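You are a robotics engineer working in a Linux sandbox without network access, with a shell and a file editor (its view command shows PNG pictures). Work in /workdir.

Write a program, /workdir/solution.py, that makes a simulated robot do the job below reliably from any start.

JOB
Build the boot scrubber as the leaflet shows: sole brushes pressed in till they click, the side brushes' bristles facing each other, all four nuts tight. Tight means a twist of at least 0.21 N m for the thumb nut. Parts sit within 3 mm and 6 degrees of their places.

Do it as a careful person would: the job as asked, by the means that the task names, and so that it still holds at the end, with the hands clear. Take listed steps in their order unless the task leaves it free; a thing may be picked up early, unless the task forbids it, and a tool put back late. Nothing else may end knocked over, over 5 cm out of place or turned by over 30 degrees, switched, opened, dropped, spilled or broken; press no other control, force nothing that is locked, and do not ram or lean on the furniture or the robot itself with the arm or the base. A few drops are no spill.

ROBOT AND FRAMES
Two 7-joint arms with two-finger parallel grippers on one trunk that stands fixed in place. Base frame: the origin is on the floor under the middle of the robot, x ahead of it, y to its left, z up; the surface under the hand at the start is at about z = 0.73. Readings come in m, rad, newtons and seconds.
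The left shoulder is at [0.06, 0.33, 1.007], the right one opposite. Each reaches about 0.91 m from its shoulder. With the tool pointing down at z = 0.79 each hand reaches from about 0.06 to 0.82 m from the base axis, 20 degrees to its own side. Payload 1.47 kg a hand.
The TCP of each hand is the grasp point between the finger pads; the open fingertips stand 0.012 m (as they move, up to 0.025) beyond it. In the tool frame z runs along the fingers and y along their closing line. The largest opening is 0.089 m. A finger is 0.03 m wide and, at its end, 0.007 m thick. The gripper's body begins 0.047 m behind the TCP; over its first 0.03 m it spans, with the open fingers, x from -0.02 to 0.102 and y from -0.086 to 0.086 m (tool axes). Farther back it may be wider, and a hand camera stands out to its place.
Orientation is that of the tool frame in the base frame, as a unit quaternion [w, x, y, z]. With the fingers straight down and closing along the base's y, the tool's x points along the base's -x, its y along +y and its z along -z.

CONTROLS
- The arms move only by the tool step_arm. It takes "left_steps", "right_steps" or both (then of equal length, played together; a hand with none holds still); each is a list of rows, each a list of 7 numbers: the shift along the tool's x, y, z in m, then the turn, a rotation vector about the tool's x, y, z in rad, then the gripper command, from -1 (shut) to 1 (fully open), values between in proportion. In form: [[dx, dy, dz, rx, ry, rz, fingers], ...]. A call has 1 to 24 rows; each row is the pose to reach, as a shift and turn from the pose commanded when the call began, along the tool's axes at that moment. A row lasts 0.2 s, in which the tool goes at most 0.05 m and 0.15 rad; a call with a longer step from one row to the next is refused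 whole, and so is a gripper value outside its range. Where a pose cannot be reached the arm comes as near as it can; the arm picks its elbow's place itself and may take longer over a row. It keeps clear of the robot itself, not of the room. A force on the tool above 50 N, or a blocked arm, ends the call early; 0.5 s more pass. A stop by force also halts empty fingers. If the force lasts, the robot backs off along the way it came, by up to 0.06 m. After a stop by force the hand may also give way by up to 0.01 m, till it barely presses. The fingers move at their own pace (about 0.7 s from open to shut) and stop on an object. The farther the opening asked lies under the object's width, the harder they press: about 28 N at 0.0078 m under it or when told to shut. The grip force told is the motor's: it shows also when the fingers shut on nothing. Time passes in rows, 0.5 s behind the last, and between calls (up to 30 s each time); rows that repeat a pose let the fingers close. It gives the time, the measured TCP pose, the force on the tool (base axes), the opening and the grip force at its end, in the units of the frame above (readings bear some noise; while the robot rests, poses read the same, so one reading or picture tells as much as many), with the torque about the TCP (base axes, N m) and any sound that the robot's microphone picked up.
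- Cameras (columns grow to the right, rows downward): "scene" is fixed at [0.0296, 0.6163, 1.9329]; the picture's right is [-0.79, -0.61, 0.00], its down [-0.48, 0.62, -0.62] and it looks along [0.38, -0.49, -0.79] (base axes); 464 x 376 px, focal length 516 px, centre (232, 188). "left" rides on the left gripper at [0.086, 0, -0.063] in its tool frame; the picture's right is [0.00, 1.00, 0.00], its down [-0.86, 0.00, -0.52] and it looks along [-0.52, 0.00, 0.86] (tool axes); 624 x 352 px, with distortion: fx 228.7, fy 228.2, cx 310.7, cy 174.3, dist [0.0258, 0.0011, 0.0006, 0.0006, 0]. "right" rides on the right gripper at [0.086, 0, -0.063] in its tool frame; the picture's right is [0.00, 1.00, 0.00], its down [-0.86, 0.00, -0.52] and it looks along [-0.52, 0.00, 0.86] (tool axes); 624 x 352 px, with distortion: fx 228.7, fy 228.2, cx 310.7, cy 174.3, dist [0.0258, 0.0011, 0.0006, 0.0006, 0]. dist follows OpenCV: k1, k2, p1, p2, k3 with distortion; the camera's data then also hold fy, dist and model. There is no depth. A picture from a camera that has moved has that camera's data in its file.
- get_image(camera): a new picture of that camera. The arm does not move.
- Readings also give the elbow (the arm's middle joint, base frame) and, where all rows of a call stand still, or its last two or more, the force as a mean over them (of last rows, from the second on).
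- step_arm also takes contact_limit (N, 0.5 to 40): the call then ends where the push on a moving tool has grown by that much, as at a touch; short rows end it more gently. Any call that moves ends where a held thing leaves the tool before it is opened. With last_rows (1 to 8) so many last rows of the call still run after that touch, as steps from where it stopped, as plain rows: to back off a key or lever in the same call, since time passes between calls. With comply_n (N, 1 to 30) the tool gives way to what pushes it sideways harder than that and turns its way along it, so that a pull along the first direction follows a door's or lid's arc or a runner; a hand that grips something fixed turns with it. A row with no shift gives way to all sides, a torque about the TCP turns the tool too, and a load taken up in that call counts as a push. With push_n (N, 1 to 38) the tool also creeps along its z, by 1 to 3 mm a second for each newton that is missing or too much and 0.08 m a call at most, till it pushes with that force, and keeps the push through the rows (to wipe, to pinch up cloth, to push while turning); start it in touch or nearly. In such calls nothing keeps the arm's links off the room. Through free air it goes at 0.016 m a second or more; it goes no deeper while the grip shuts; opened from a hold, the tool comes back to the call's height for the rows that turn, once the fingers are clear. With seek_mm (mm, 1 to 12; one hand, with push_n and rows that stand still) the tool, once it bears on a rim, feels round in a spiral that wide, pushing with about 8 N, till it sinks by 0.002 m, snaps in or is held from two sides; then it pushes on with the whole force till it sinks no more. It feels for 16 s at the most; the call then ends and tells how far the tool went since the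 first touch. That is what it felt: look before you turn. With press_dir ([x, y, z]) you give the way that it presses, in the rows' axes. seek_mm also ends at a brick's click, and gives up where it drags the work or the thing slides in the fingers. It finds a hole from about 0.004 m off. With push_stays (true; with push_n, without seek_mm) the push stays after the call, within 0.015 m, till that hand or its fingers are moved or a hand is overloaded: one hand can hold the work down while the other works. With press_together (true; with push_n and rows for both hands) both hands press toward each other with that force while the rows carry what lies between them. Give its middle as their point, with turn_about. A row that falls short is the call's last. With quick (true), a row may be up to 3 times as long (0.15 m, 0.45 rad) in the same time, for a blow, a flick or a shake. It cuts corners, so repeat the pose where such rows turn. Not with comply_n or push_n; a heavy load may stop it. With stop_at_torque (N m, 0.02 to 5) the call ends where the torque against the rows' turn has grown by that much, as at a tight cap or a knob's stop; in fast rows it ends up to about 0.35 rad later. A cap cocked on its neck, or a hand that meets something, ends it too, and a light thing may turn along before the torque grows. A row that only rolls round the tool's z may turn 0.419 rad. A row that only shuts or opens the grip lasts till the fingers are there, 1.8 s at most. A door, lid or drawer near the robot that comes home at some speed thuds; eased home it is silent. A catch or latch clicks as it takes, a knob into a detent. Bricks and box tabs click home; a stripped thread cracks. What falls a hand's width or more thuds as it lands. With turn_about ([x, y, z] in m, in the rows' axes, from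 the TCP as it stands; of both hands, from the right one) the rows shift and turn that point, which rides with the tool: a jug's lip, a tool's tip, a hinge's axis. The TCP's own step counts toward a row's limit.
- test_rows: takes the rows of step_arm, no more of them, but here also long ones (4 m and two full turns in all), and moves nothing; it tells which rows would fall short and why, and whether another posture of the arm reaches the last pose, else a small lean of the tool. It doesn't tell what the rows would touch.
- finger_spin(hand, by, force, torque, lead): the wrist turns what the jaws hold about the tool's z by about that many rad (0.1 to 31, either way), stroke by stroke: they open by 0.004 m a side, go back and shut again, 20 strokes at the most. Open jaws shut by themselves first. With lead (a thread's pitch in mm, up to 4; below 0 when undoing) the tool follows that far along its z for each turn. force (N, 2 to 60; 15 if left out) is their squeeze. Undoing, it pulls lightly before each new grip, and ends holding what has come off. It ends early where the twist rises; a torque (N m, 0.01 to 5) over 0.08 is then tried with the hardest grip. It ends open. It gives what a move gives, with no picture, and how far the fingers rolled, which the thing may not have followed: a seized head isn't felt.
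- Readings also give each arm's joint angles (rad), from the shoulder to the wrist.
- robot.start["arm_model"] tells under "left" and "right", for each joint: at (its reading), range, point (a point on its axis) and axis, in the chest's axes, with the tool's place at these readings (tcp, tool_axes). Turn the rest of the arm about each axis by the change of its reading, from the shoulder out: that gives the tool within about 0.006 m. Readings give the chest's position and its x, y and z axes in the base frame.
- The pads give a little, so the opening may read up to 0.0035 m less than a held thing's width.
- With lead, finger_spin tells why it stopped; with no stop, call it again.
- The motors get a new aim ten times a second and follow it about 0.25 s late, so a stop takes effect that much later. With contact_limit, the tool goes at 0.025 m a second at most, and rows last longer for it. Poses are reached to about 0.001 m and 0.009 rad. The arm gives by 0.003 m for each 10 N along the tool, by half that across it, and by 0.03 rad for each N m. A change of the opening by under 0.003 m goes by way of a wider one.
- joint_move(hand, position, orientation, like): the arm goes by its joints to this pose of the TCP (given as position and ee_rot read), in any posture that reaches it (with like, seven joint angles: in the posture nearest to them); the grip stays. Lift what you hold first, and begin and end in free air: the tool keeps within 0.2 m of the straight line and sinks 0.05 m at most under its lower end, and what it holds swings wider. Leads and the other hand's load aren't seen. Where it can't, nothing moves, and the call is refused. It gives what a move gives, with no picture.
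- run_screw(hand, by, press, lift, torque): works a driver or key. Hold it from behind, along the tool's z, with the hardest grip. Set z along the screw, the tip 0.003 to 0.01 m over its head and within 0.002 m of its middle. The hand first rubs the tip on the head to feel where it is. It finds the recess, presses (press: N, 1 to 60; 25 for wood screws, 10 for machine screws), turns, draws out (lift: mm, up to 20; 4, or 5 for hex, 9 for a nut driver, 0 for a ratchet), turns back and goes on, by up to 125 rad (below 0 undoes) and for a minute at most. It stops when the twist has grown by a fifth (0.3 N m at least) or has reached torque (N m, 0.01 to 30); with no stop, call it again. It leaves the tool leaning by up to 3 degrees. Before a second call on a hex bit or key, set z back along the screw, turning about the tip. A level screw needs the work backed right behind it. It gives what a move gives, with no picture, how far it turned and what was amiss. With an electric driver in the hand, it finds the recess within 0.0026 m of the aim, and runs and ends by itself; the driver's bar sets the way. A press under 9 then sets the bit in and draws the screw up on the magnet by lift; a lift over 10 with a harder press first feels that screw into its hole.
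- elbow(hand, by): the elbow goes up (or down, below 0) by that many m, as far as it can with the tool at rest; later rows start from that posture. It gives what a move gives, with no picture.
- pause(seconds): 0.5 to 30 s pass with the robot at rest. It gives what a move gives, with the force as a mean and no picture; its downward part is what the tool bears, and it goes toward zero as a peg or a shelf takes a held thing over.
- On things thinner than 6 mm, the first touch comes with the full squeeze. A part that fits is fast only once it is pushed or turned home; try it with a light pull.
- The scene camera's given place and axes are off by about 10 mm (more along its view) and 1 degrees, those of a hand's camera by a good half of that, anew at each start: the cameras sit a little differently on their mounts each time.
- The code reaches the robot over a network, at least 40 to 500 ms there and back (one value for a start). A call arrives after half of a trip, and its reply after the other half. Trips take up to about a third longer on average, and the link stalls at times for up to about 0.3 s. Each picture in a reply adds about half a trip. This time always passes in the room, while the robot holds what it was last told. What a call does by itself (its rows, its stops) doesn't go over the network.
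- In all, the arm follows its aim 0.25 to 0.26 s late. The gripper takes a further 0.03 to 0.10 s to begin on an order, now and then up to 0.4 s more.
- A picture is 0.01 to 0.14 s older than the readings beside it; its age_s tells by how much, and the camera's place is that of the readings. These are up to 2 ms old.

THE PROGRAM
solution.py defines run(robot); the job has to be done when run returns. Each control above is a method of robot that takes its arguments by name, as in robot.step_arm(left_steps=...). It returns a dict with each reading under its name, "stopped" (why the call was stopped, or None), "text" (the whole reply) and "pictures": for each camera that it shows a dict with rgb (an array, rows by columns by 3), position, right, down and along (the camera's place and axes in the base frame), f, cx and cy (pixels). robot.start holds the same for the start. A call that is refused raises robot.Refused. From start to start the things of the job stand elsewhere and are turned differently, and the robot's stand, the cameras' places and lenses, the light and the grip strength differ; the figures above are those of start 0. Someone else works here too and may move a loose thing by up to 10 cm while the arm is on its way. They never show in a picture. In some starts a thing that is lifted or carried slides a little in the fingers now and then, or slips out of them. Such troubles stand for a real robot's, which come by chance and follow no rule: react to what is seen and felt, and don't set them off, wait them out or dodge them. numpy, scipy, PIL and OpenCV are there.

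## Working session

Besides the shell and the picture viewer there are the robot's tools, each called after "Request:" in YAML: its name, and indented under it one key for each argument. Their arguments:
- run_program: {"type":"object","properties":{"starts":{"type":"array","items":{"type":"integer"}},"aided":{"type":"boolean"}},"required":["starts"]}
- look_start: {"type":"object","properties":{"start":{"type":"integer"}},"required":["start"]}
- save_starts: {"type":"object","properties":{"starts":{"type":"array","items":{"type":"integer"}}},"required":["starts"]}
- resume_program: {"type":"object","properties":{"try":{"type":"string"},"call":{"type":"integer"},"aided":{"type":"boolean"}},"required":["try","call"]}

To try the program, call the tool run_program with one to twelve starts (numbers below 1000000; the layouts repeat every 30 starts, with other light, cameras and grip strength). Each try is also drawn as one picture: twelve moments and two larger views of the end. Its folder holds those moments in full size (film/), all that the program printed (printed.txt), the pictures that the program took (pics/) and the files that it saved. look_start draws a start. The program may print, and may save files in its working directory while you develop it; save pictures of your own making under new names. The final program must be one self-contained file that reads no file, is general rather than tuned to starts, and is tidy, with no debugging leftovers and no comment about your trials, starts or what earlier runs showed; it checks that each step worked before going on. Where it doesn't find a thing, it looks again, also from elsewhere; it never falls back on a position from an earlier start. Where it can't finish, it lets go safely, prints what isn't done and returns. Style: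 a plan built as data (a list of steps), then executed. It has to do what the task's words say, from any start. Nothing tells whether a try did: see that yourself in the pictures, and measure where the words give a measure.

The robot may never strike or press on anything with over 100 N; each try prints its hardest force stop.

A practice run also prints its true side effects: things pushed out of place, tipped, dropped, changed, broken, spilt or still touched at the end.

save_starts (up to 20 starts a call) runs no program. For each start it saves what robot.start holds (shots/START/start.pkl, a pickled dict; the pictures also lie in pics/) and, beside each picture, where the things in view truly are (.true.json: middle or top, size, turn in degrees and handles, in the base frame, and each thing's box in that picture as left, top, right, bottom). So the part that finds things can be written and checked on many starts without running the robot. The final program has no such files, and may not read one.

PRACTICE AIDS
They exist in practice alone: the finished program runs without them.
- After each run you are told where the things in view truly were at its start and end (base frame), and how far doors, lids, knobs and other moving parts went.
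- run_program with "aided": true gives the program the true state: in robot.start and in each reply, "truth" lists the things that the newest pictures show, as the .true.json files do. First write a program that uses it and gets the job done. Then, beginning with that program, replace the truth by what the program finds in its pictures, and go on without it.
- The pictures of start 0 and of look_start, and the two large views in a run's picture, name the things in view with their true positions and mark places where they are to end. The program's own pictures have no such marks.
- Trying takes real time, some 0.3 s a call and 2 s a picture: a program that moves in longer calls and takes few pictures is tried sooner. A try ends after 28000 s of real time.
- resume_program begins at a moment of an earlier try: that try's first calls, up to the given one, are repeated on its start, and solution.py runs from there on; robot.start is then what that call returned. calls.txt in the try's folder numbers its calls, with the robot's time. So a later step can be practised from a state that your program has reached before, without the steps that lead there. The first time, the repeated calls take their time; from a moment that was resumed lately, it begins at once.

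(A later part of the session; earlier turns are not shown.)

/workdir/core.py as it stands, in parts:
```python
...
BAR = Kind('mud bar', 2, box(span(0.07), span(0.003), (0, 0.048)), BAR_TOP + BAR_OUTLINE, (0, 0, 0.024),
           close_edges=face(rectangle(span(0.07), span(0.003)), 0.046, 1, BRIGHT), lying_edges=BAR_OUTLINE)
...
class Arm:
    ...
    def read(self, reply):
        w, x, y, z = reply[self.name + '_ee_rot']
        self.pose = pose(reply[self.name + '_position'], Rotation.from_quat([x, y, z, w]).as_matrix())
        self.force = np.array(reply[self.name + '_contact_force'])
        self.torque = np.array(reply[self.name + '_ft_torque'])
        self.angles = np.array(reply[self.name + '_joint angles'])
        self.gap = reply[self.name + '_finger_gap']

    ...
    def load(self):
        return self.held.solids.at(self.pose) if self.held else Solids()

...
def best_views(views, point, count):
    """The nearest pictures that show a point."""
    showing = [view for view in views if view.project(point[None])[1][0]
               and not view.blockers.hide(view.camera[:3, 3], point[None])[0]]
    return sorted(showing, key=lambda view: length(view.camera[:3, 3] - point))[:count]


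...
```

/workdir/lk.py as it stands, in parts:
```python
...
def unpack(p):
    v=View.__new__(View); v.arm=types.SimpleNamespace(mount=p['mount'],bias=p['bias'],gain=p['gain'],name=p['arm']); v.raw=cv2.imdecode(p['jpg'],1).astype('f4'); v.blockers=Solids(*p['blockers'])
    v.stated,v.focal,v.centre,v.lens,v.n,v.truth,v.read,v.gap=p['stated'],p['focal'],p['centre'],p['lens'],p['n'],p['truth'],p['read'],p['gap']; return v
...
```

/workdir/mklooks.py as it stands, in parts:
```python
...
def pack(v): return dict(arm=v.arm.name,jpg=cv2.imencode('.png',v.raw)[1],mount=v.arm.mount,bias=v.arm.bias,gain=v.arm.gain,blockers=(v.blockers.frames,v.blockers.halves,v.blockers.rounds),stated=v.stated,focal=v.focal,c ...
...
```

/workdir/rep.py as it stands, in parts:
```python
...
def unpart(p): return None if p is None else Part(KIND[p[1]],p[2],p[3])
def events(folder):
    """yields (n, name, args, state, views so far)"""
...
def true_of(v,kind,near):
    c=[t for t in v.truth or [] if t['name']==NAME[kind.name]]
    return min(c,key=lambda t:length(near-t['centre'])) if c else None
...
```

```bash
cd /workdir && cat src/s2_vision.py; cat src/s3_arm.py
```

```text
# ----------------------------------------------------------------------------------- vision

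BOARD_BLUE = np.array([88, 108, 136], np.float32)
ZOOM = 4


def finer(grid):
    return cv2.resize(grid.astype(np.float32), None, fx=ZOOM, fy=ZOOM)


class View:
    """A picture from a hand's camera, with what the robot itself hides in it."""

    def __init__(self, arm, picture, robot_solids):
        self.arm, self.raw, self.blockers = arm, np.asarray(picture['rgb'], np.float32), robot_solids
        axes = Rotation.from_matrix(np.c_[picture['right'], picture['down'], picture['along']]).as_matrix()
        self.stated = pose(picture['position'], axes) @ inverse(CAMERA)
        self.offset = arm.pose[:3, 3] - self.stated[:3, 3]
        self.focal = np.array([picture['f'], picture['fy']])
        self.centre = np.array([picture['cx'], picture['cy']]) - 0.5
        self.lens = picture['dist']

    @property
    def tool(self):
        return pose(self.arm.bias[:3]) @ self.stated @ pose(self.arm.bias[3:])

    @property
    def camera(self):
        return self.tool @ self.arm.mount

    def project(self, points):
        """Pixels of the points, and whether each lies within the picture."""
        local = carry(inverse(self.camera), points)
        x, y = np.moveaxis(local[..., :2] / np.maximum(local[..., 2:], 1e-3), -1, 0)
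        k1, k2, p1, p2, _ = self.lens
        square = x * x + y * y
        radial = 1 + square * (k1 + k2 * square)
        bent = np.stack([x * radial + 2 * p1 * x * y + p2 * (square + 2 * x * x),
                         y * radial + 2 * p2 * x * y + p1 * (square + 2 * y * y)], -1)
        pixels = np.clip(bent * self.focal + self.centre, -1e4, 1e4)
        inside = (local[..., 2] > 0.015) & ((pixels > 2) & (pixels < np.array(self.raw.shape[1::-1]) - 3)).all(-1)
        return pixels, inside

    def colours(self, pixels):
        """Balanced colours, capped alike in all channels so that overexposed white stays white."""
        raw = cv2.remap(self.raw, pixels.astype(np.float32), None, cv2.INTER_LINEAR, borderMode=cv2.BORDER_REPLICATE)
        return np.minimum(raw * self.arm.gain, 255 * self.arm.gain.min())

    def mask(self, test, known):
        """Where the picture passes a colour test; that counts for little on the robot and on known things."""
        rays = (np.mgrid[4:self.raw.shape[1]:8, 4:self.raw.shape[0]:8].T - self.centre) / self.focal
        ends = carry(self.camera, 0.6 * np.insert(rays.reshape(-1, 2), 2, 1, axis=1))
        is_known = (self.blockers + known).hide(self.camera[:3, 3], ends).reshape(rays.shape[:2])
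        limit = cv2.resize(np.where(is_known, 0.4, 1.0), self.raw.shape[1::-1])
        return cv2.GaussianBlur(np.minimum(test(self.raw * self.arm.gain), limit).astype(np.float32), (0, 0), 2)

    def from_above(self, grid):
        """The picture laid on a grid of points, made finer by ZOOM, and how much each cell counts."""
        pixels, seen = self.project(grid)
        eye = self.camera[:3, 3]
        seen[seen] = ~self.blockers.grown(0.003).hide(eye, grid[seen])
        weight = cv2.erode((seen * ramp(length(grid - eye), 0.6, 0.4)).astype(np.float32), np.ones((3, 3)))
        return self.colours(finer(pixels)), finer(weight)

    def match(self, edges, frame, reach, own=Solids(), others=Solids()):
        """Seeks the model's visible edges in the picture, `reach` metres to either side.

        Returns the edge points, the pixels that each moves across its edge per metre, the offsets
        found in pixels (nan where there is no edge) and the weights.
        """
        eye = self.camera[:3, 3]
        points = carry(frame, edges[:, :3])
        tangent, out, first, second = np.moveaxis(edges[:, 3:15].reshape(-1, 4, 3) @ frame[:3, :3].T, 1, 0)
        sight = unit(eye - points)
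        front, back = (first * sight).sum(1), (second * sight).sum(1)
        pixels, inside = self.project(points)
        crease, lighter = edges[:, 20] > 0, first[:, 2] - second[:, 2]
        shows = np.where(crease, (np.minimum(front, back) > 0.2) & (np.abs(lighter) > 0.6),
                         np.where(second.any(1), front * back < 0, front > 0.2))
        index = np.flatnonzero(inside & shows)
        outside = points[index] + 0.0015 * out[index] + 0.002 * sight[index]
        out = np.where(crease[:, None], (second - first) * lighter[:, None], out)
        index = index[~(self.blockers.grown(0.0015) + others + own.at(frame).grown(-0.0005)).hide(eye, outside)]
        if not len(index):
            return np.zeros((0, 3)), np.zeros((0, 3)), np.zeros(0), np.zeros(0)
        points, pixels = points[index], pixels[index]
        rates = np.stack([self.project(points + 1e-4 * axis)[0] - pixels for axis in np.eye(3)], -1) / 1e-4
        along = np.einsum('nij,nj->ni', rates, tangent[index])
        normal = unit(along[:, ::-1] * [1, -1])
        normal *= np.sign(np.einsum('ni,nij,nj->n', normal, rates, out[index]))[:, None]
        rates = np.einsum('ni,nij->nj', normal, rates)

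        spread = np.clip(reach * length(rates), 1.5, 14)
        steps = np.arange(-np.ceil(spread.max()) - 3, np.ceil(spread.max()) + 3.1, 0.5)
        colours = self.colours(pixels[:, None] + steps[None, :, None] * normal[:, None])
        profile = (colours * edges[index, None, 15:18]).sum(2) * (350 / (colours.sum(2) + 60)) ** edges[index, 18:19]
        drop = -5 * ndimage.gaussian_filter1d(profile, 1.4, axis=1, order=1)
        is_any = ~edges[index, 15:18].any(1)
        drop[is_any] = 4 * length(ndimage.gaussian_filter1d(colours[is_any], 1.4, axis=1, order=1))
        peaks = (drop > np.roll(drop, 1, 1)) & (drop >= np.roll(drop, -1, 1)) & (np.abs(steps) <= spread[:, None])
        merit = np.where(peaks, drop * np.exp(-0.7 * (steps / spread[:, None]) ** 2), 0)
        rows, best = np.arange(len(index)), np.clip(merit.argmax(1), 1, len(steps) - 2)
        before, top, after = (drop[rows, best + k] for k in (-1, 0, 1))
        offsets = steps[best] + 0.25 * (before - after) / np.minimum(before - 2 * top + after, -1e-6)
        offsets[(merit[rows, best] <= 0) | (top < 11)] = np.nan
        weights = edges[index, 19] * np.minimum(length(along) / 500, 1)
        return points, rates, offsets, weights


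def twist_rates(points, rates, centre):
    return np.c_[rates, np.cross(points - centre, rates)]


def robust_step(jacobian, offsets, weights, scale, stiffness, pull):
    """A least-squares step that ignores outliers and is drawn toward `pull` by `stiffness`."""
    found = ~np.isnan(offsets)
    jacobian, offsets, weights = jacobian[found], offsets[found], weights[found]
    step = np.zeros(len(pull))
    for _ in range(4):
        trust = weights / (1 + ((offsets - jacobian @ step) / scale) ** 2)
        weighted = jacobian.T * trust
        step = np.linalg.solve(weighted @ jacobian + stiffness, weighted @ offsets + stiffness @ pull)
    return step


def stiffness_of(spreads, axes=np.eye(3)):
    """How firmly a pose is known: three shifts and three turns along the given axes."""
    both = np.kron(np.eye(2), axes)
    return both @ np.diag(np.array(spreads, float) ** -2) @ both.T


def agreement(offsets, weights):
    """The share of the expected edges that the pictures show, and how many were expected."""
    close = np.nan_to_num(np.exp(-0.5 * (offsets / 0.8) ** 2))
    return float(close @ weights / (weights.sum() + 2)), float(weights.sum())


def fit(views, edges, frame, centre, stiffness, reaches, own=Solids(), others=Solids()):
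    """Moves a model onto its edges in the pictures. Returns its pose, agreement and evidence."""
    start = frame

    def matches(reach):
        return [np.concatenate(column) for column in zip(*(v.match(edges, frame, reach, own, others) for v in views))]

    for reach in reaches:
        points, rates, offsets, weights = matches(reach)
        middle = carry(frame, centre)
        pull = np.r_[carry(start, centre) - middle, turn_of(start[:3, :3] @ frame[:3, :3].T)]
        step = robust_step(twist_rates(points, rates, middle), offsets, weights, max(0.5, 350 * reach), stiffness, pull)
        frame = twisted(frame, step, middle)
    return (frame, *agreement(*matches(0.002)[2:]))


def level_grid(frame, xs, ys, z, pitch):
    x, y = np.meshgrid(*(np.mean(ends) + pitch * np.arange(-count, count + 1) for ends in (xs, ys)
                         for count in [round(np.ptp(ends) / pitch / 2)]), indexing='ij')
    return carry(frame, np.stack([x, y, np.full(x.shape, z)], -1))


def channels(rgb):
    return (*np.moveaxis(rgb, -1, 0), rgb.sum(-1) + 30)


def is_green(rgb):
    red, green, blue, total = channels(rgb)
    return ramp((green - red) / total, 0.05, 0.09) * ramp((green - blue) / total, 0.0, 0.04)


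def white_balance(views):
    """The gains that give the work board its usual blue."""
    pixels = np.concatenate([view.raw[::2, ::2].reshape(-1, 3) for view in views]) + 0.5
    blueness = pixels[:, 2] / (pixels[:, 0] + pixels[:, 1] + 60)
    board = blueness >= np.quantile(blueness, 0.98)
    for _ in range(3):
        red, green, blue = (pixels * BOARD_BLUE / np.median(pixels[board], 0)).T
        board |= (blue > 1.15 * green) & (blue > 1.33 * red) & (blue > 50)
    return BOARD_BLUE / np.median(pixels[board], 0)


def consensus(views, grid, test):
    """For each cell of the finer grid, the share of the pictures in which it passes a colour test."""
    votes, count = 0, 0
    for view in views:
        rgb, weight = view.from_above(grid)
        if weight.any():
            votes, count = votes + test(rgb) * weight, count + weight
    return votes / np.maximum(count, 0.5) + np.zeros_like(finer(grid)[..., 0])


def stencil(solids, yaw, reach, pitch):
    """A filter that averages over the footprint of some solids."""
    points = level_grid(spin(-yaw * Z), span(reach), span(reach), 0, pitch)
    inside = ramp(solids.distance(points.reshape(-1, 3)), pitch / 2, -pitch / 2).reshape(points.shape[:2])
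    return (inside / inside.sum()).astype(np.float32)


def best_match(picture, grid, filters):
    """For each cell the best score among filters for several yaws, and that yaw's frames."""
    scores = np.stack([cv2.filter2D(picture, -1, kernel, borderType=cv2.BORDER_CONSTANT) for kernel in filters.values()])
    cells, yaws = finer(grid), np.array(list(filters))[scores.argmax(0)]
    return scores.max(0), lambda index: pose(cells[index], turn(yaws[index] * Z))


def peak(score):
    return np.unravel_index(score.argmax(), score.shape)


def find_plate(views):
    """The station's frame, roughly, from the base's green plate; None if that is not in view."""
    pitch, plate = 0.004, box(*PLATE_SPAN, span(1))
    grid = level_grid(np.eye(4), (0.1, 1.0), span(0.6), PLATE, ZOOM * pitch)
    score, frame = best_match(consensus(views, grid, lambda rgb: is_green(rgb) - 0.4), grid,
                              {yaw: stencil(plate, yaw, 0.19, pitch) for yaw in np.linspace(-0.4, 0.4, 21)})
    return shifted(frame(peak(score)), -PLATE * Z) if score.max() > 0.2 else None


@functools.cache
def bracket_stencils(pitch):
    walls = bundle(box(*wall, span(1)) for wall in POCKET_WALLS)
    return {yaw: stencil(walls, yaw, 0.09, pitch) for yaw in np.linspace(-0.06, 0.06, 7)}


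def find_brackets(view, station):
    """How well the base's bright brackets can be matched in one picture, and the station's frame for that."""
    pitch = 0.001
    grid = level_grid(np.eye(4), span(0.12), span(0.104), POCKET_TOP, ZOOM * pitch)
    rgb, weight = view.from_above(carry(station, grid))
    white = rgb.min(2)
    score, frame = best_match(np.clip(white - cv2.GaussianBlur(white, (0, 0), 4), -40, 40) * weight, grid,
                              bracket_stencils(pitch))
    score[length(finer(grid)[..., :2]) > 0.03] = -np.inf
    return score.max(), station @ shifted(frame(peak(score)), -POCKET_TOP * Z)


def adjust(arm, views, guesses, station, mount, reach, scale, firmness):
    """One joint step for the station's frame and the camera, which is near `mount`. Returns the new frame."""
    blocks = []
    for view, guess in zip(views, guesses):
        points, rates, offsets, weights = view.match(BASE_EDGES, guess, reach, others=STUD_SOLIDS.at(guess))
        offsets = offsets + (rates * (points - carry(station @ inverse(guess), points))).sum(1)
        own_axes = np.kron(np.eye(2), view.camera[:3, :3])
        blocks.append((np.c_[twist_rates(points, rates, station[:3, 3]),
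                             -twist_rates(points, rates, view.camera[:3, 3]) @ own_axes], offsets, weights))
    stiffness = firmness * np.diag(np.array([1, 1, 1e-6, 1e-6, 1e-6, 1] + [0.005] * 3 + [0.007] * 3) ** -2.0)
    drift = inverse(arm.mount) @ mount
    step = robust_step(*map(np.concatenate, zip(*blocks)), scale, stiffness,
                       np.r_[np.zeros(6), drift[:3, 3], turn_of(drift)])
    arm.mount = arm.mount @ pose(step[6:9], turn(step[9:]))
    return twisted(station, step[:6], station[:3, 3])


def bias_of(views):
    """By how much the arm's readings differ from its camera's: one shift in the room, one in the hand."""
    rates = np.concatenate([np.c_[np.eye(3), view.stated[:3, :3]] for view in views])
    return np.linalg.solve(rates.T @ rates + 0.05 * np.eye(6), rates.T @ np.ravel([view.offset for view in views]))


def calibrate(arm, close_views, other_views, station):
    """Fits the camera's mount and the station's frame together. Returns the frame."""
    arm.gain, arm.bias, trials = white_balance(close_views), bias_of(close_views + other_views), []
    for depth in np.linspace(-0.024, 0.024, 9):
        arm.mount = CAMERA @ pose(depth * Z)
        scores, guesses = zip(*(find_brackets(view, station) for view in close_views))
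        trials.append((sum(scores), arm.mount, guesses))
    _, mount, guesses = max(trials, key=lambda trial: trial[0])
    arm.mount = mount
    station = pose(np.median([guess[:3, 3] for guess in guesses], 0),
                   turn(np.median([turn_of(guess) for guess in guesses], 0)))
    station = adjust(arm, close_views, guesses, station, mount, 0.003, 5, 100)
    for reach in (0.003, 0.002):
        station = adjust(arm, close_views, [station] * len(close_views), station, mount, reach, 1.5, 100)
    views = close_views + other_views
    for reach in (0.003, 0.003, 0.002, 0.0015, 0.001):
        station = adjust(arm, views, [station] * len(views), station, mount, reach, 400 * reach, 3)
    return station


# --------------------------------------------------------------------------------- the arms

CLICKS = {'snap', 'click'}
GIVE = np.array([0.00015, 0.00015, 0.0003, 0.03, 0.03, 0.03])  # of an arm pointing down, per N and per N m


class Chain:
    """The kinematics of one arm, which is kept with its elbow straight up as far as may be."""

    SWIVEL = 2  # the joint that takes the elbow aside

    def __init__(self, model, chest):
        self.home, self.limits = np.array(model['at']), np.array(model['range'])
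        self.points, self.axes = carry(chest, model['point']), unit(np.array(model['axis']) @ chest[:3, :3].T)
        self.tool = chest @ pose(model['tcp'], Rotation.from_matrix(np.transpose(model['tool_axes'])).as_matrix())
        self.shoulder = self.points[0]

    def forward(self, angles):
        """The tool's pose, and a point on each joint's axis with its direction."""
        rotation, shift, points, axes = np.eye(3), np.zeros(3), [], []
        for point, axis, change in zip(self.points, self.axes, angles - self.home):
            points.append(rotation @ point + shift)
            axes.append(rotation @ axis)
            rotation = rotation @ turn(axis * change)
            shift = points[-1] - rotation @ point
        return pose(shift, rotation) @ self.tool, np.array(points), np.array(axes)

    def forearm(self, angles):
        """Points from the elbow to the wrist."""
        _, joints, _ = self.forward(angles)
        return np.linspace(joints[3], joints[5], 9)

    def wrist(self, target):
        flange = carry(target, -0.247 * Z)
        outward = flange - self.shoulder
        return flange - 0.076 * unit(outward - target[:3, 2] * (outward @ target[:3, 2]))

    def stretch(self, target):
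        return length(self.wrist(target) - self.shoulder)

    def room(self, angles):
        return np.minimum(angles - self.limits[:, 0], self.limits[:, 1] - angles).min()

    def approach(self, angles, target, may_swivel):
        """The posture in which the least motion of the joints brings the tool to a pose, or None."""
        for _ in range(40):
            frame, points, axes = self.forward(angles)
            error = np.r_[target[:3, 3] - frame[:3, 3], 0.3 * turn_of(target[:3, :3] @ frame[:3, :3].T)]
            if length(error) < 2e-4:
                return angles
            jacobian = np.r_[np.cross(axes, frame[:3, 3] - points).T, 0.3 * axes.T]
            jacobian[:, self.SWIVEL] *= may_swivel
            step = jacobian.T @ np.linalg.solve(jacobian @ jacobian.T + 1e-4 * np.eye(6), error)
            angles = angles + step * min(1, 0.5 / np.abs(step[:6]).max())
        return None

    def solve(self, target, margin=0.04):
        """Joint angles for a pose of the tool, or None if it is out of comfortable reach."""
        if not 0.13 < self.stretch(target) < 0.642:
            return None
        bearing = heading(self.wrist(target) - self.shoulder) * self.axes[0, 2]
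        angles = self.approach(np.array([bearing, 0.2, 0, 1.9, 0, 1.0, 0]), target, may_swivel=False)
        if angles is None:
            return None
        angles[6] = (angles[6] + np.pi) % (2 * np.pi) - np.pi
        return angles if self.room(angles) > margin and angles[3] > 0.6 and angles[5] > 0.15 else None


class Arm:
    """One arm with its gripper and camera. `aim` is the commanded pose, `pose` the measured one."""

    def __init__(self, robot, name):
        start = robot.start
        self.robot, self.name, self.side = robot, name, 1 if name == 'left' else -1
        self.chain = Chain(start['arm_model'][name], pose(start['chest position'], np.transpose(start['chest axes'])))
        self.mount, self.bias, self.gain = CAMERA.copy(), np.zeros(6), np.ones(3, np.float32)
        self.rest = pose([0.30, self.side * 0.36, 1.22], downward(self.side * np.pi / 2))
        self.opening, self.sounds = OPEN, set()
        self.held, self.move = None, None  # the part in the tool's frame, and the move that took it
        self.read(start)
        self.aim = self.pose.copy()

    def read(self, reply):
        w, x, y, z = reply[self.name + '_ee_rot']
        self.pose = pose(reply[self.name + '_position'], Rotation.from_quat([x, y, z, w]).as_matrix())
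        self.force = np.array(reply[self.name + '_contact_force'])
        self.torque = np.array(reply[self.name + '_ft_torque'])
        self.angles = np.array(reply[self.name + '_joint angles'])
        self.gap = reply[self.name + '_finger_gap']

    def call(self, control, **arguments):
        """Runs a control and returns why it was stopped, or ''."""
        try:
            reply = getattr(self.robot, control)(**arguments)
        except self.robot.Refused as refusal:
            raise Refusal(f'{control} was refused: {refusal}')
        self.read(reply)
        self.sounds |= {word for line in reply['text'].splitlines() if line.startswith('heard')
                        for word in line.replace(',', ' ').split()}
        stopped = reply['stopped'] or ''
        if 'left the tool' in stopped:
            self.aim = self.pose.copy()
            raise Setback(f'the part slipped from the {self.name} hand')
        return stopped

    def rows(self, targets, **options):
        steps = [inverse(self.aim) @ target for target in targets]
        grip = float(np.clip(2 * self.opening / OPEN - 1, -1, 1))
        rows = [[*step[:3, 3].tolist(), *turn_of(step).tolist(), grip] for step in steps]
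        return self.call('step_arm', **{self.name + '_steps': rows}, **options)

    def is_off(self):
        error = inverse(self.pose) @ self.aim
        return length(error[:3, 3]) > 0.003 or length(turn_of(error)) > 0.018

    def arrive(self, target):
        """Notes the commanded pose. A push may have displaced it, which shows once the hand is free."""
        self.aim = target
        if self.is_off() and length(self.force) < 3:
            self.call('pause', seconds=0.5)
            if self.is_off():
                self.aim = self.pose.copy()

    def line(self, target, step=0.03, settle=0, touch=None):
        """Moves straight to a pose. With `touch` it stops at that force; tells whether it arrived."""
        start, move = self.aim, inverse(self.aim) @ target
        count = int(np.ceil(max(min(length(move[:3, 3]) / step, 24 - settle), length(turn_of(move)) / 0.12, 1)))
        targets = [between(start, target, (k + 1) / count) for k in range(count)] + [target] * settle
        stopped = self.rows(targets, **({'contact_limit': touch} if touch else {}))
        if not stopped:
            self.arrive(target)
        elif "on the row's line" in stopped:
            way = target[:3, 3] - start[:3, 3]
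            share = (self.pose[:3, 3] - start[:3, 3]) @ way / max(way @ way, 1e-12)
            self.aim = between(start, target, np.clip(share, 0, 1))
        else:
            self.aim = self.pose.copy()
            if not touch:
                raise Setback(f'the {self.name} arm was stopped: {stopped}')
        return not stopped

    def follow(self, targets, touch):
        """Passes through a list of poses, unless it meets that force or its grip narrows. Tells whether it arrived."""
        for first in range(0, len(targets), 24):
            stretch, gap = targets[first:first + 24], self.gap
            if self.rows(stretch, contact_limit=touch) or self.gap < gap - 0.003:
                self.aim = self.pose.copy()
                return False
            self.arrive(stretch[-1])
            if length(self.pose[:3, 3] - stretch[-1][:3, 3]) > 0.015:
                raise Setback(f'the {self.name} hand fell short on its way')
        return True

    def sink(self, depth):
        """Goes gently down till it touches, by `depth` at most."""
        count = int(np.ceil(max(depth, 0.001) / 0.03))
        for _ in range(count):
            if not self.line(shifted(self.aim, -depth / count * Z), step=0.00125, touch=3):
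                return

    def swing(self, target, angles):
        """Goes to a pose by the joints. Tells whether the robot found a way there."""
        x, y, z, w = Rotation.from_matrix(target[:3, :3]).as_quat().tolist()
        try:
            stopped = self.call('joint_move', hand=self.name, position=target[:3, 3].tolist(),
                                orientation=[w, x, y, z], like=angles.tolist())
        except Refusal:
            return False
        self.aim = self.pose.copy() if stopped else target
        if stopped:
            raise Setback(f'the {self.name} arm was stopped: {stopped}')
        return True

    def raise_elbow(self):
        if abs(self.angles[Chain.SWIVEL]) > 0.25:
            with contextlib.suppress(Refusal):
                self.call('elbow', hand=self.name, by=0.2)

    def grip(self, opening):
        self.opening = min(opening, OPEN)
        if self.rows([self.aim]):
            self.aim = self.pose.copy()

    def exact(self, target):
        """The aim that brings the tool to a nearby pose, given how it lags behind its present aim."""
        lag = np.r_[self.aim[:3, 3] - self.pose[:3, 3], turn_of(self.aim[:3, :3] @ self.pose[:3, :3].T)]
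        return twisted(target, np.clip(lag, -0.003, 0.003), target[:3, 3])

    def press(self, force, seek=None):
        """Pushes straight down and eases off; with `seek` it first feels round for a hole that many mm away."""
        self.rows([self.aim] * 3, push_n=force, press_dir=(-self.aim[2, :3]).tolist(),
                  **({'seek_mm': seek} if seek else {}))
        pressed = self.aim = self.pose.copy()
        if length(self.force) > 4 or length(self.torque) > 0.3:
            self.aim = twisted(pressed, -GIVE * np.r_[self.force, self.torque], pressed[:3, 3])
            self.line(pressed, step=0.005)

    def is_empty(self):
        return self.gap < 0.003

    def holds_squarely(self):
        grasp = self.move.grasp
        return not self.is_empty() if grasp.is_rough else -0.0045 < self.gap - grasp.width < 0.002

    def has_clicked(self):
        return bool(self.sounds & CLICKS)

    def height_over(self, goal):
        return (self.pose @ self.held.pose)[2, 3] - goal[2, 3]

    def tool_for(self, goal, height):
        """The tool's pose that holds the part at some height over a goal."""
        return shifted(goal, height * Z) @ inverse(self.held.pose)

    def solids(self):
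        """The hand and the arm's links, where they stand now."""
        _, joints, _ = self.chain.forward(self.angles)
        links = [beam(a, b, unit(np.cross(b - a, Z + 0.01)), 0.11, 0.11) for a, b in (joints[[0, 3]], joints[[3, 5]])]
        return (fingers(self.gap) + HAND).at(self.pose) + bundle(links)

    def load(self):
        return self.held.solids.at(self.pose) if self.held else Solids()

    def outline(self):
        """Points on the hand and on what it holds, in the tool's frame."""
        points = [HAND_SKIN, finger_skin(self.gap)[::3]]
        return np.concatenate(points + ([carry(self.held.pose, self.held.kind.skin[::2])] if self.held else []))
```

```bash
cd /workdir && cat build.py src/dev_rec.py src/dev_drill.py src/dev_topple.py mklooks.py lk.py ed.py; ls runs | tail -50 | tr '\n' ' '; df -h . | tail -1
```

```text
import sys
core=['s1_geometry','s2_vision','s3_arm','s4_parts','s5_plan','s6_work']
import os
def text(names): return ''.join(open(f'/workdir/src/{n}.py').read() for n in names if os.path.exists(f'/workdir/src/{n}.py'))
open('/workdir/core.py','w').write(text(core))
if __name__=='__main__' and len(sys.argv)>1:
    open('/workdir/solution.py','w').write(text(core+[a for a in sys.argv[1:] if a!='final']))


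# ---- development only: records all calls
import pickle, time, traceback
np.set_printoptions(suppress=True, linewidth=200, precision=4)
CAP = 3800
class Rec:
    def __init__(s, robot):
        s.r = robot; s.start = robot.start; s.Refused = robot.Refused; s.log = []; s.t0 = time.time(); s.clock = 0; s.n = 0
        s.add('start', {}, robot.start)
    def add(s, name, kw, rep):
        rep = dict(rep); pics = {}; rep['aim'] = s.__dict__.get('aim')
        for k, p in (rep.get('pictures') or {}).items():
            p = dict(p); p['rgb'] = cv2.imencode('.png', np.asarray(p['rgb']))[1]; pics[k] = p
        rep['pictures'] = pics; s.log.append((name, kw, rep, time.time() - s.t0)); s.clock = rep.get('clock', s.clock)
    def note(s, *a): s.log.append(('note', a, {}, time.time() - s.t0))
    def save(s):
        good = []
        for e in s.log:
            try: pickle.dumps(e); good.append(e)
            except Exception: print('unpicklable', e[0], str(e[1])[:40])
        pickle.dump(good, open('rec.pkl', 'wb'))
    def __getattr__(s, name):
        def f(**kw):
            s.n += 1
            if s.clock > CAP: raise RuntimeError('cap')
            try: rep = getattr(s.r, name)(**kw)
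            except s.Refused as e:
                s.log.append((name, kw, {'refused': str(e), 'pictures': {}}, time.time() - s.t0)); raise
            s.add(name, kw, rep); return rep
        return f
def plain(x):
    if isinstance(x, Part): return ('part', x.kind.name, x.pose, x.score)
    if isinstance(x, Step): return ('step', PLAN.index(x))
    if isinstance(x, Arm): return x.name
    if isinstance(x, Move): return ('move', x.arm.name, plain(x.part), x.hold, x.grasp.tool, x.opening, x.goal, x.is_final, x.cost, plain(x.onward))
    if isinstance(x, View): return 'view'
    if isinstance(x, Kind): return x.name
    if isinstance(x, (list, tuple)): return [plain(y) for y in x]
    return x if x is None or isinstance(x, (np.ndarray, np.generic, int, float, str)) else type(x).__name__
def state(j):
    return dict(station=j.station, leaflet=j.leaflet.frames, done=[PLAN.index(x) for x in j.done], loose=plain(j.loose), astray=plain(j.astray), clock=j.robot.clock, n=j.robot.n,
                arms=[dict(mount=a.mount, bias=a.bias, gain=a.gain, held=plain(a.held), pose=a.pose, aim=a.aim, gap=a.gap, click=a.has_clicked()) for a in j.arms])
def traced(cls, name):
    f = getattr(cls, name)
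    def g(self, *a, **k):
        self.robot.note('>' + name, plain(a), state(self))
        try: r = f(self, *a, **k)
        except Setback as e:
            self.robot.note('!' + name, str(e), state(self)); raise
        self.robot.note('<' + name, plain(r), state(self)); return r
    setattr(cls, name, g)
for _n in 'find_station find_loose follow_station survey circle tour'.split(): traced(Bench, _n)
for _n in 'take hand_over bring regard set_aside click_in slide_in press_home insert on_seat tighten take_stock carry_out'.split(): traced(Job, _n)
_rows = Arm.rows
def rows(self, targets, **o):
    self.robot.aim = targets[-1]; return _rows(self, targets, **o)
Arm.rows = rows
_run = run
def run(robot):
    rec = Rec(robot)
    try: _run(rec)
    except Exception: print(traceback.format_exc()[-300:] if rec.clock <= CAP else 'CAP')
    finally: rec.save(); print('clock', rec.clock, 'wall', round(time.time() - rec.t0))


# ---- development only: lets parts fall on the way, to practise picking them up again
CAP = 3000
_follow, _carry_out = Arm.follow, Job.carry_out
drill = dict(left=0, rng=None)
def follow(self, targets, touch):
    if drill['left'] > 0 and len(targets) > 8:
        drill['left'] -= 1
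        k = int(drill['rng'].integers(2, len(targets)))
        if not _follow(self, targets[:k], touch): return False
        if self.held.kind is BAR:
            self.line(self.aim @ spin(drill['rng'].choice([-.25, .25]) * X), touch=8); targets, k = [self.aim], 0
        self.opening = min(OPEN, self.gap + 0.035); self.rows(targets[k:k + 4]); self.aim = self.pose.copy()
        self.gap = 0.0
        print('drop', self.held.kind.name, 'call', self.robot.n)
        raise Setback('dropped')
    return _follow(self, targets, touch)
Arm.follow = follow
def _run(robot):
    job = Job(robot); job.begin(); rng = drill['rng'] = np.random.default_rng(int(job.station[0, 3] * 1e6))
    drops = [rng.choice([0, 1, 2]), rng.choice([3, 4]), rng.choice([5, 6, 7, 8]), rng.choice([9, 10]), rng.choice([11, 12, 13])]
    for i, step in enumerate(PLAN):
        drill['left'] = drops.count(i)
        try: job.carry_out(step)
        except Setback as e:
            print('FAILED', i, 'call', robot.n); break
    print('done', len(job.done))
    job.leave()
def dump_part(j, kind, tilt, pitch=None, avoid=()):
    P = j.planner(); keep = GRASPS[kind]
    if pitch is not None: GRASPS[kind] = [g for g in keep if g.pitch == pitch]
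    try:
        spots = [s for s in P.free_spots(kind) if carry(inverse(j.station), s.middle)[0] > -0.14]
        spots.sort(key=lambda s: -min(0.06, clearance(P.obstacles() + bundle(avoid), carry(s.pose, kind.skin))))
        m = next((m for s in spots for p in j.loose if p.kind is kind for m in [P.move(p, s, 0.0, False, p)] if m), None)
    finally: GRASPS[kind] = keep
    if not m: print('no move', kind.name); return
    j.take(m); arm = m.arm
    goal = m.goal @ pose(kind.middle) @ spin(tilt) @ pose(-kind.middle)
    j.ferry(arm, arm.tool_for(goal, 0.0)); arm.grip(m.grasp.width + 0.03); arm.held = None
    j.rise(arm)
    avoid.append(m.place.solids.grown(0.03))
def close_ups(j, truth):
    for t in truth:
        c = np.array(t['centre']); arm = j.arms[int(c[1] < j.station[1, 3])]
        for yaw in (0.3, 2.0):
            with contextlib.suppress(Setback):
                f = pose(c + 0.1 * Z, downward(yaw * arm.side)); j.travel(arm, j.raised(arm, f, HOVER)); arm.line(shifted(arm.aim, (f[2, 3] - arm.aim[2, 3]) * Z), settle=2); j.look(arm); j.rise(arm)
def all_truth(j, k):
    T = {}
    for name, kw, rep, t in j.robot.log[k:]:
        for x in rep.get('truth') or []: T[x['name'], tuple(np.round(x['centre'], 2))] = x
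    return list(T.values())
def _run(robot):
    j = Job(robot); j.begin(); avoid = []
    for kind, tilt, pitch in ((BAR, 0.45 * X, 0), (BAR, -0.45 * X, 0), (SLEEVE, 0.8 * Y, 0), (SLEEVE, -0.6 * Y, 0), (NUT, -1.8 * Y, 0.8), (SOLE, 0.95 * X, 0), (SIDE, 0.9 * X, 0)):
        try: dump_part(j, kind, tilt, pitch, avoid)
        except Setback as e:
            print(kind.name, e)
            for a in j.arms: a.held = None; a.grip(OPEN); j.rise(a)
    k = len(robot.log); j.survey(); j.survey()
    T = [t for t in all_truth(j, k) if t['tilt'] > 30 and 'leaf' not in t['name']]
    print([(t['name'], t['centre'], t['yaw'], t['tilt'], t['size']) for t in T])
    close_ups(j, T)
    robot.note('>mark', [], state(j))
    bars = [t for t in T if t['name'] == 'mud bar']
    for t, step in zip(bars, PLAN[3:5]):
        yaw = np.radians(t['yaw'] + (90 if t['size'][1] > t['size'][0] else 0))
        j.loose.append(Part(BAR, pose(t['centre'], turn(yaw * Z) @ turn(np.pi / 2 * X)) @ pose(-BAR.middle)))
    refit = Part.refit
    Part.refit = lambda p, *a: Part(p.kind, p.pose, 1.0) if p.tilt > 1 else refit(p, *a)
    for step in PLAN[3:5]:
        try: print(j.advance(step)); j.done.append(step)
        except Setback as e: print('bar', e)
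    j.leave()
"""stores close looks (take) and seat checks (on_seat), with truth"""
from rep import *
import sys,glob,os
def pack(v): return dict(arm=v.arm.name,jpg=cv2.imencode('.png',v.raw)[1],mount=v.arm.mount,bias=v.arm.bias,gain=v.arm.gain,blockers=(v.blockers.frames,v.blockers.halves,v.blockers.rounds),stated=v.stated,focal=v.focal,centre=v.centre,lens=v.lens,n=v.n,truth=v.truth,read=v.read,gap=v.gap)
os.makedirs('looks',exist_ok=True)
for f in sorted(x for g in sys.argv[1:] for x in glob.glob(f'runs/{g}*/rec.pkl')):
    ev,views,arms=events(f[:-8]); out=[]
    for i,(n,name,args,st,k) in enumerate(ev):
        if name=='>take' and k<len(views) and views[k].n<n+14: out.append(('take',n,args[0],st,pack(views[k])))
        if name=='>on_seat' and len(args[1])==1: out.append(('seat',n,args[0][1],st,pack(views[k-1])))
        if name=='>regard' and k<len(views): out.append(('regard',n,args[0],st,pack(views[k])))
    pickle.dump(out,open('looks/'+f[5:-8].replace('start','')+'.pkl','wb'))
from rep import *
import glob,types
def unpack(p):
    v=View.__new__(View); v.arm=types.SimpleNamespace(mount=p['mount'],bias=p['bias'],gain=p['gain'],name=p['arm']); v.raw=cv2.imdecode(p['jpg'],1).astype('f4'); v.blockers=Solids(*p['blockers'])
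    v.stated,v.focal,v.centre,v.lens,v.n,v.truth,v.read,v.gap=p['stated'],p['focal'],p['centre'],p['lens'],p['n'],p['truth'],p['read'],p['gap']; return v
def looks(what,pat='*'):
    for f in sorted(glob.glob(f'looks/{pat}.pkl')):
        for w,n,arg,st,p in pickle.load(open(f,'rb')):
            if w==what: yield f[6:-4],n,arg,st,p
def bench(st):
    b=Job.__new__(Job); b.arms=[]; b.station=st['station']; b.leaflet=Solids(st['leaflet'],LEAFLET.halves,[False]); b.done=[PLAN[i] for i in st['done']]
    b.loose=[unpart(p) for p in st['loose']]; b.astray=[unpart(p) for p in st.get('astray',[])]; return b
def sub(p,pairs):
    s=open(p).read()
    for a,b in pairs:
        assert s.count(a)==1,(p,a,s.count(a))
        s=s.replace(a,b)
    open(p,'w').write(s)
014_start22 014_start27 015_start60 015_start62 015_start65 015_start68 015_start71 015_start74 015_start77 015_start80 015_start82 015_start84 015_start86 015_start89 019_start100 019_start104 019_start107 019_start112 019_start114 019_start123 019_start125 019_start139 019_start146 019_start150 019_start158 019_start71 020_start1020 020_start1021 020_start1026 020_start1027 020_start1029 020_start1031 020_start1032 020_start1038 020_start1041 020_start1045 020_start1048 020_start1049 021_start180 021_start183 021_start184 021_start186 021_start188 021_start190 021_start191 021_start196 021_start202 021_start203 021_start204 021_start207 /dev/vda        252G  9.1G   73G  12% /
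```

```bash
cd /workdir && cp -r src src_v7 && python build.py final && cat rep.py t_flip2.py endt.py b2.py mkcases.py pl.py
```

```text
"""replay helpers for executor logs"""
from off import *
KIND={k.name:k for k in KINDS}
def unpart(p): return None if p is None else Part(KIND[p[1]],p[2],p[3])
def events(folder):
    """yields (n, name, args, state, views so far)"""
    log=pickle.load(open(f'{folder}/rec.pkl','rb'))
    class R: start=log[0][2]
    arms=[Arm(R,n) for n in ('left','right')]; views=[]; n=0; out=[]
    for name,kw,rep,t in log:
        if name=='note':
            st=kw[2]
            for a,s in zip(arms,st['arms']): a.mount,a.bias,a.gain=s['mount'],np.r_[s['bias'],0,0,0][:6],s['gain']
            out.append((n,kw[0],kw[1],st,len(views))); continue
        if name!='start': n+=1
        if 'left_position' in rep:
            for a in arms: a.read(rep)
        for a in arms:
            if a.name in rep['pictures']:
                p=dict(rep['pictures'][a.name]); p['rgb']=cv2.imdecode(p['rgb'],1)
                v=View(a,p,arms[0].solids()+arms[1].solids()); v.raw=v.raw.astype('u1'); v.truth=rep.get('truth'); v.n=n; v.gap=a.gap; v.read=a.pose; views.append(v)
    return out,views,arms
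View.rgb=property(lambda v:v.raw*v.arm.gain)
_col=View.colours
def colours(self,pixels):
    return np.minimum(cv2.remap(self.raw.astype('f4') if self.raw.dtype==np.uint8 else self.raw,pixels.astype(np.float32),None,cv2.INTER_LINEAR,borderMode=cv2.BORDER_REPLICATE)*self.arm.gain,255*self.arm.gain.min())
View.colours=colours
def true_of(v,kind,near):
    c=[t for t in v.truth or [] if t['name']==NAME[kind.name]]
    return min(c,key=lambda t:length(near-t['centre'])) if c else None
def regards(folder):
    ev,views,arms=events(folder); first=None
    for n,name,args,st,k in ev:
        if name=='<take': first=[unpart(a['held']) for a in st['arms'] if a['held']][0]
        if name=='<regard': yield views[k-1],first,[unpart(a['held']) for a in st['arms'] if a['held']][0],st
from lk import *
R=[]
for run,n,mv,st,p in looks('take','0[12][19]*'):
    part=unpart(mv[2]); k=part.kind
    if k is not NUT or .2<part.tilt<2.9: continue
    b=bench(st); v=unpack(p); t=true_of(v,k,part.middle)
    if t is None or length(part.middle-t['centre'])>.01: continue
    own=min((q for q in b.loose if q.kind is k),key=lambda q:length(q.middle-part.middle)); o=b.clutter(without=own)
    s=[Part(k,f).sought([v],NEARLY_THERE,o).score for f in (mv[3],mv[3]@pose(2*k.middle,turn(np.pi*Y)))]
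    R.append((round(s[0]-s[1],2),run,n,t['tilt'],round(np.degrees(part.tilt)),np.round(s,2)))
for r in sorted(R,key=lambda r:r[0])[:12]: print(*r)
print(len(R),[r for r in R if r[4]>90])
"""last known truth: parts that are tilted"""
import pickle,glob,sys,numpy as np
for f in sorted(x for g in sys.argv[1:] for x in glob.glob(f'runs/{g}*/rec.pkl')):
    log=pickle.load(open(f,'rb')); T=[]; ho=sum(e[0]=='note' and e[1][0]=='<hand_over' and [a for a in e[1][2]['arms'] if a['held']][0]['held'][1]=='mud bar' for e in log)
    C={'mud bar':2,'thumb nut':4,'sole brush':3,'side brush':2}
    for name,kw,rep,t in log[::-1]:
        for x in (rep.get('truth') or []) if name!='note' else []:
            same=[o for o in T if o['name']==x['name']]
            if len(same)<C.get(x['name'],0) and all(np.linalg.norm(np.subtract(o['centre'],x['centre']))>.03 for o in same): T.append(x)
    print(f[5:-8],'bar relays',ho,[(x['name'],x['centre'],x['tilt']) for x in T if x['tilt']>3])
"""b2.py glob...: re-runs the search on stored cases"""
from bench import *
import types,glob
def case(f):
    name,pk,T,before,fitted,new=pickle.load(open(f,'rb')); V=[]
    for p in pk:
        v=View.__new__(View); v.arm=types.SimpleNamespace(mount=p['mount'],bias=p['bias'],gain=p['gain']); v.raw=cv2.imdecode(p['jpg'],1).astype('f4'); v.blockers=Solids(*p['blockers'])
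        v.stated,v.focal,v.centre,v.lens,v.n=p['stated'],p['focal'],p['centre'],p['lens'],p['n']; V.append(v)
    b=Bench.__new__(Bench); b.arms=[]; b.station=before['station']; b.leaflet=Solids(before['leaflet'],LEAFLET.halves,[False]); b.done=[PLAN[i] for i in fitted]
    b.loose=[unpart(p) for p in before['loose']]; b.astray=[unpart(p) for p in before.get('astray',[])]
    return KIND[name],V,T,b,new
def errors(kind,T,b):
    T=[t for t in T if t['name']==NAME[kind.name]]
    for t in T:
        if kind is SIDE and t['tilt']>90: t['tilt']=180-t['tilt']
    P=[p for p in b.loose if p.kind is kind]
    P=[Part(kind,p.pose@pose(.04*Z,turn(np.pi*Y)),p.score) if kind is SIDE and p.tilt>np.pi/2 else p for p in P]
    return compare(T,P,b.station,b.done)
if __name__=='__main__':
  import core
  for f in sorted(x for g in sys.argv[1:] for x in glob.glob(f'cases/{g}.pkl')):
    kind,V,T,b,new=case(f); t0=time.time(); core.KINDS=(kind,); b.find_loose(V,b.done); o=errors(kind,T,b); ok=[]
    for t in new:
        p=min([p for p in b.loose if p.kind is kind],key=lambda p:length(p.middle-t['centre']),default=None)
        if p: ok.append('t%.0f/%.0f e%.1f s%.2f'%(t['tilt'],np.degrees(p.tilt),1e3*length(p.middle-t['centre']),p.score))
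    print(f[6:-4],'%.0fs'%(time.time()-t0),' | '.join(o) or 'ok '+' '.join(ok),flush=True)
"""stores surveys in which a part was dropped, one file a case"""
from bench import *
import os
os.makedirs('cases',exist_ok=True)
for run in sys.argv[1:]:
    seen=[]
    for n,V,T,before,st,fitted in surveys(run):
        if not seen: seen=[(NAME[p[1]],unpart(p).middle) for p in before['loose']]; first=True
        for kind in KINDS:
            new=[t for t in T if t['name']==NAME[kind.name] and not any(a==t['name'] and length(c-t['centre'])<.008 for a,c in seen)
                 and not any(s.kind is kind and length((carry(st['station']@s.seat,kind.middle)-t['centre'])[:2])<.005 for s in PLAN)]
            if new:
                seen+=[(t['name'],np.array(t['centre'])) for t in new]
                pk=[dict(arm=v.arm.name,jpg=cv2.imencode('.png',v.raw)[1],mount=v.arm.mount,bias=v.arm.bias,gain=v.arm.gain,blockers=(v.blockers.frames,v.blockers.halves,v.blockers.rounds),stated=v.stated,focal=v.focal,centre=v.centre,lens=v.lens,n=v.n) for v in V]
                pickle.dump((kind.name,pk,T,before,[PLAN.index(s) for s in fitted],new),open(f'cases/{run[:4]}{run[9:]}_{n}_{kind.name[:3]}.pkl','wb'))
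"""planner states from records"""
from rep import *
import sys,os
def states(run):
    f=f'states/{run}.pkl'
    if not os.path.exists(f):
        os.makedirs('states',exist_ok=True)
        log=pickle.load(open(f'runs/{run.replace("_","_start")}/rec.pkl','rb')); n=0; out=[]; truth=None
        for name,kw,rep,t in log:
            if name=='note': out.append((n,kw[0],kw[1],kw[2]))
            elif name!='start': n+=1
        s=dict(log[0][2]); s['pictures']={}; pickle.dump((s,out),open(f,'wb'))
    return pickle.load(open(f,'rb'))
def job_at(run,n,name='>take'):
    s,out=states(run)
    class R: start=s
    j=Job(R); e=[e for e in out if e[0]>=n and e[1]==name][0]; st=e[3]
    j.station=st['station']; j.leaflet=Solids(st['leaflet'],LEAFLET.halves,[False]); j.done=[PLAN[i] for i in st['done']]; j.loose=[unpart(p) for p in st['loose']]; j.astray=[unpart(p) for p in st.get('astray',[])]
    return j,e
def why(P,arm,tool,width,obst,away):
    st=[arm.chain.stretch(f) for f in (tool,shifted(tool,away))]; shut=carry(tool,finger_skin(width)); body=carry(tool,HAND_SKIN); op=carry(tool,finger_skin(width+.006))
    return 'stretch %.3f %.3f floor %.1f body %.1f shut %.1f open %.1f away %.1f solve %s'%(*st,1e3*clearance(P.floors,np.r_[shut,body]),1e3*clearance(obst,body),1e3*clearance(obst,shut),1e3*clearance(obst,op),1e3*clearance(obst,body+away),[arm.chain.solve(f,.12) is not None for f in (tool,shifted(tool,away))])
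```

```bash
cd /workdir && export OMP_NUM_THREADS=1 OPENBLAS_NUM_THREADS=1 && cat > mkbars.py <<'E'
"""stores looks at toppled bars"""
from rep import *
import sys,glob,os
from mklooks_lib import pack
out=[]
for f in sorted(x for g in sys.argv[1:] for x in glob.glob(f'runs/{g}*/rec.pkl')):
    ev,views,arms=events(f[:-8])
    for i,(n,name,args,st,k) in enumerate(ev):
        if name=='>take' and args[0][2][1]=='mud bar' and unpart(args[0][2]).tilt>.5:
            e=[x for x in ev[i+1:] if x[1] in('<take','!take')][0]
            nxt=[x for x in ev[i+1:] if x[1] in('>take','>take_stock')]
            k2=nxt[0][4] if nxt else len(views)
            part=unpart(args[0][2])
            tl=[]
            for v in views[k:k2]:
                t=true_of(v,BAR,v.read[:3,3]); tl.append(t and (round(t['tilt']),round(t['yaw'])))
            print(f[5:-8],n,e[1],e[2],'tilt %.0f'%np.degrees(part.tilt),'relay' if args[0][-1] and len(args[0])>9 else '',tl,flush=True)
            sv=[x for x in ev[:i] if x[1]=='>survey']
            S=best_views(views[sv[-1][4]:k],part.middle,6) if sv else []
            out.append((f[5:-8],n,args[0],st,e[1],e[2],[pack(v) for v in views[k:e[4]]],[pack(v) for v in views[e[4]:k2]],[pack(v) for v in S]))
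pickle.dump(out,open('bars.pkl','wb'))
E
sed -n '1,4p' mklooks.py > mklooks_lib.py; time python mkbars.py 012 013 014 015 019 020 021
```

```text
012_start0 197 !take the fingers did not close on the mud bar tilt 90 relay [(75, -180)]
012_start0 206 !take the fingers did not close on the mud bar tilt 90 relay [(90, -179)]
012_start14 185 <take None tilt 90 relay [(90, -179), (0, -90), (0, -90)]
019_start107 176 <take True tilt 41  [(43, -88), (0, -90), (0, -90)]
019_start114 372 <take False tilt 84 relay [(90, -102), (90, -102)]
019_start114 378 <take True tilt 89 relay [(90, -102), (90, -102), (0, 90), (9, 90)]
019_start123 151 <take True tilt 35  [(36, -88), (1, -90), (0, -90)]
019_start146 178 <take False tilt 89 relay [(90, -89), (90, -89)]
019_start146 186 <take False tilt 90 relay [(90, -89), (90, -89)]
019_start146 192 <take True tilt 90 relay [(90, -89), (90, -89), (0, -90), (0, -90)]
021_start180 213 <take True tilt 50  [(55, -90), (55, -90), (0, 90), (0, 90), (0, 90), (0, 90), (0, 90)]
021_start184 225 <take True tilt 51  [(56, -86), (1, -90), (0, -90), (0, -90), (0, -90), (0, -90)]
021_start186 394 <take True tilt 90 relay [(90, -90), (90, -90), (180, 90), (180, 90), (180, 90), (180, 90), (180, 90)]
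021_start188 283 !take the fingers met something on their way to the mud bar tilt 81 relay [(90, -77), (90, -77)]
021_start188 315 <take False tilt 83 relay [(90, -77), (90, -77)]
021_start188 321 <take True tilt 90 relay [(90, -77), (90, -77), (180, -90), (171, -90), (171, -90), (171, -90), (171, -90)]
021_start188 480 <take True tilt 66  [(110, -88), (110, -88)]
021_start190 306 <take False tilt 91 relay [(90, -87), (90, -87)]
021_start190 312 <take True tilt 90 relay [(90, -87), (90, -87), (0, -90), (9, -90), (9, -90), (9, -90), (9, -90)]
021_start191 224 <take True tilt 61  [(69, -90), (69, -90)]
021_start202 311 <take True tilt 90 relay [(90, -89), (90, -89), (0, -90), (0, -90), (0, -90), (0, -90), (0, -90)]
021_start203 316 <take True tilt 40  [(42, -86), (1, -90), (0, -90), (0, -90), (0, -90), (0, -90)]
021_start207 298 <take True tilt 46  [(47, -95), (0, -90), (0, -90), (0, -90), (0, -90), (0, -90)]
real	0m59.186s
user	0m55.520s
sys	0m2.431s
```

```bash
cd /workdir && export OMP_NUM_THREADS=1 OPENBLAS_NUM_THREADS=1 && cat > t_b1.py <<'E'
from lk import *
B=pickle.load(open('bars.pkl','rb'))
rows=[]
for run,n,mv,st,e,r,close,after,S in B:
    if (run[-3:],n) in [('114',378),('146',192),('186',394),('188',321),('190',312),('202',311)]:
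        ims=[unpack(p).raw for p in close[:2]+after[:1]]
        row=np.hstack(ims).astype('u1').copy(); cv2.putText(row,run[-3:],(5,20),0,.7,(255,255,0),2); rows.append(row)
cv2.imwrite('v/a.png',np.vstack(rows[:3])[...,::-1]); cv2.imwrite('v/b.png',np.vstack(rows[3:])[...,::-1])
E
python t_b1.py
```

```text
(no output)
```

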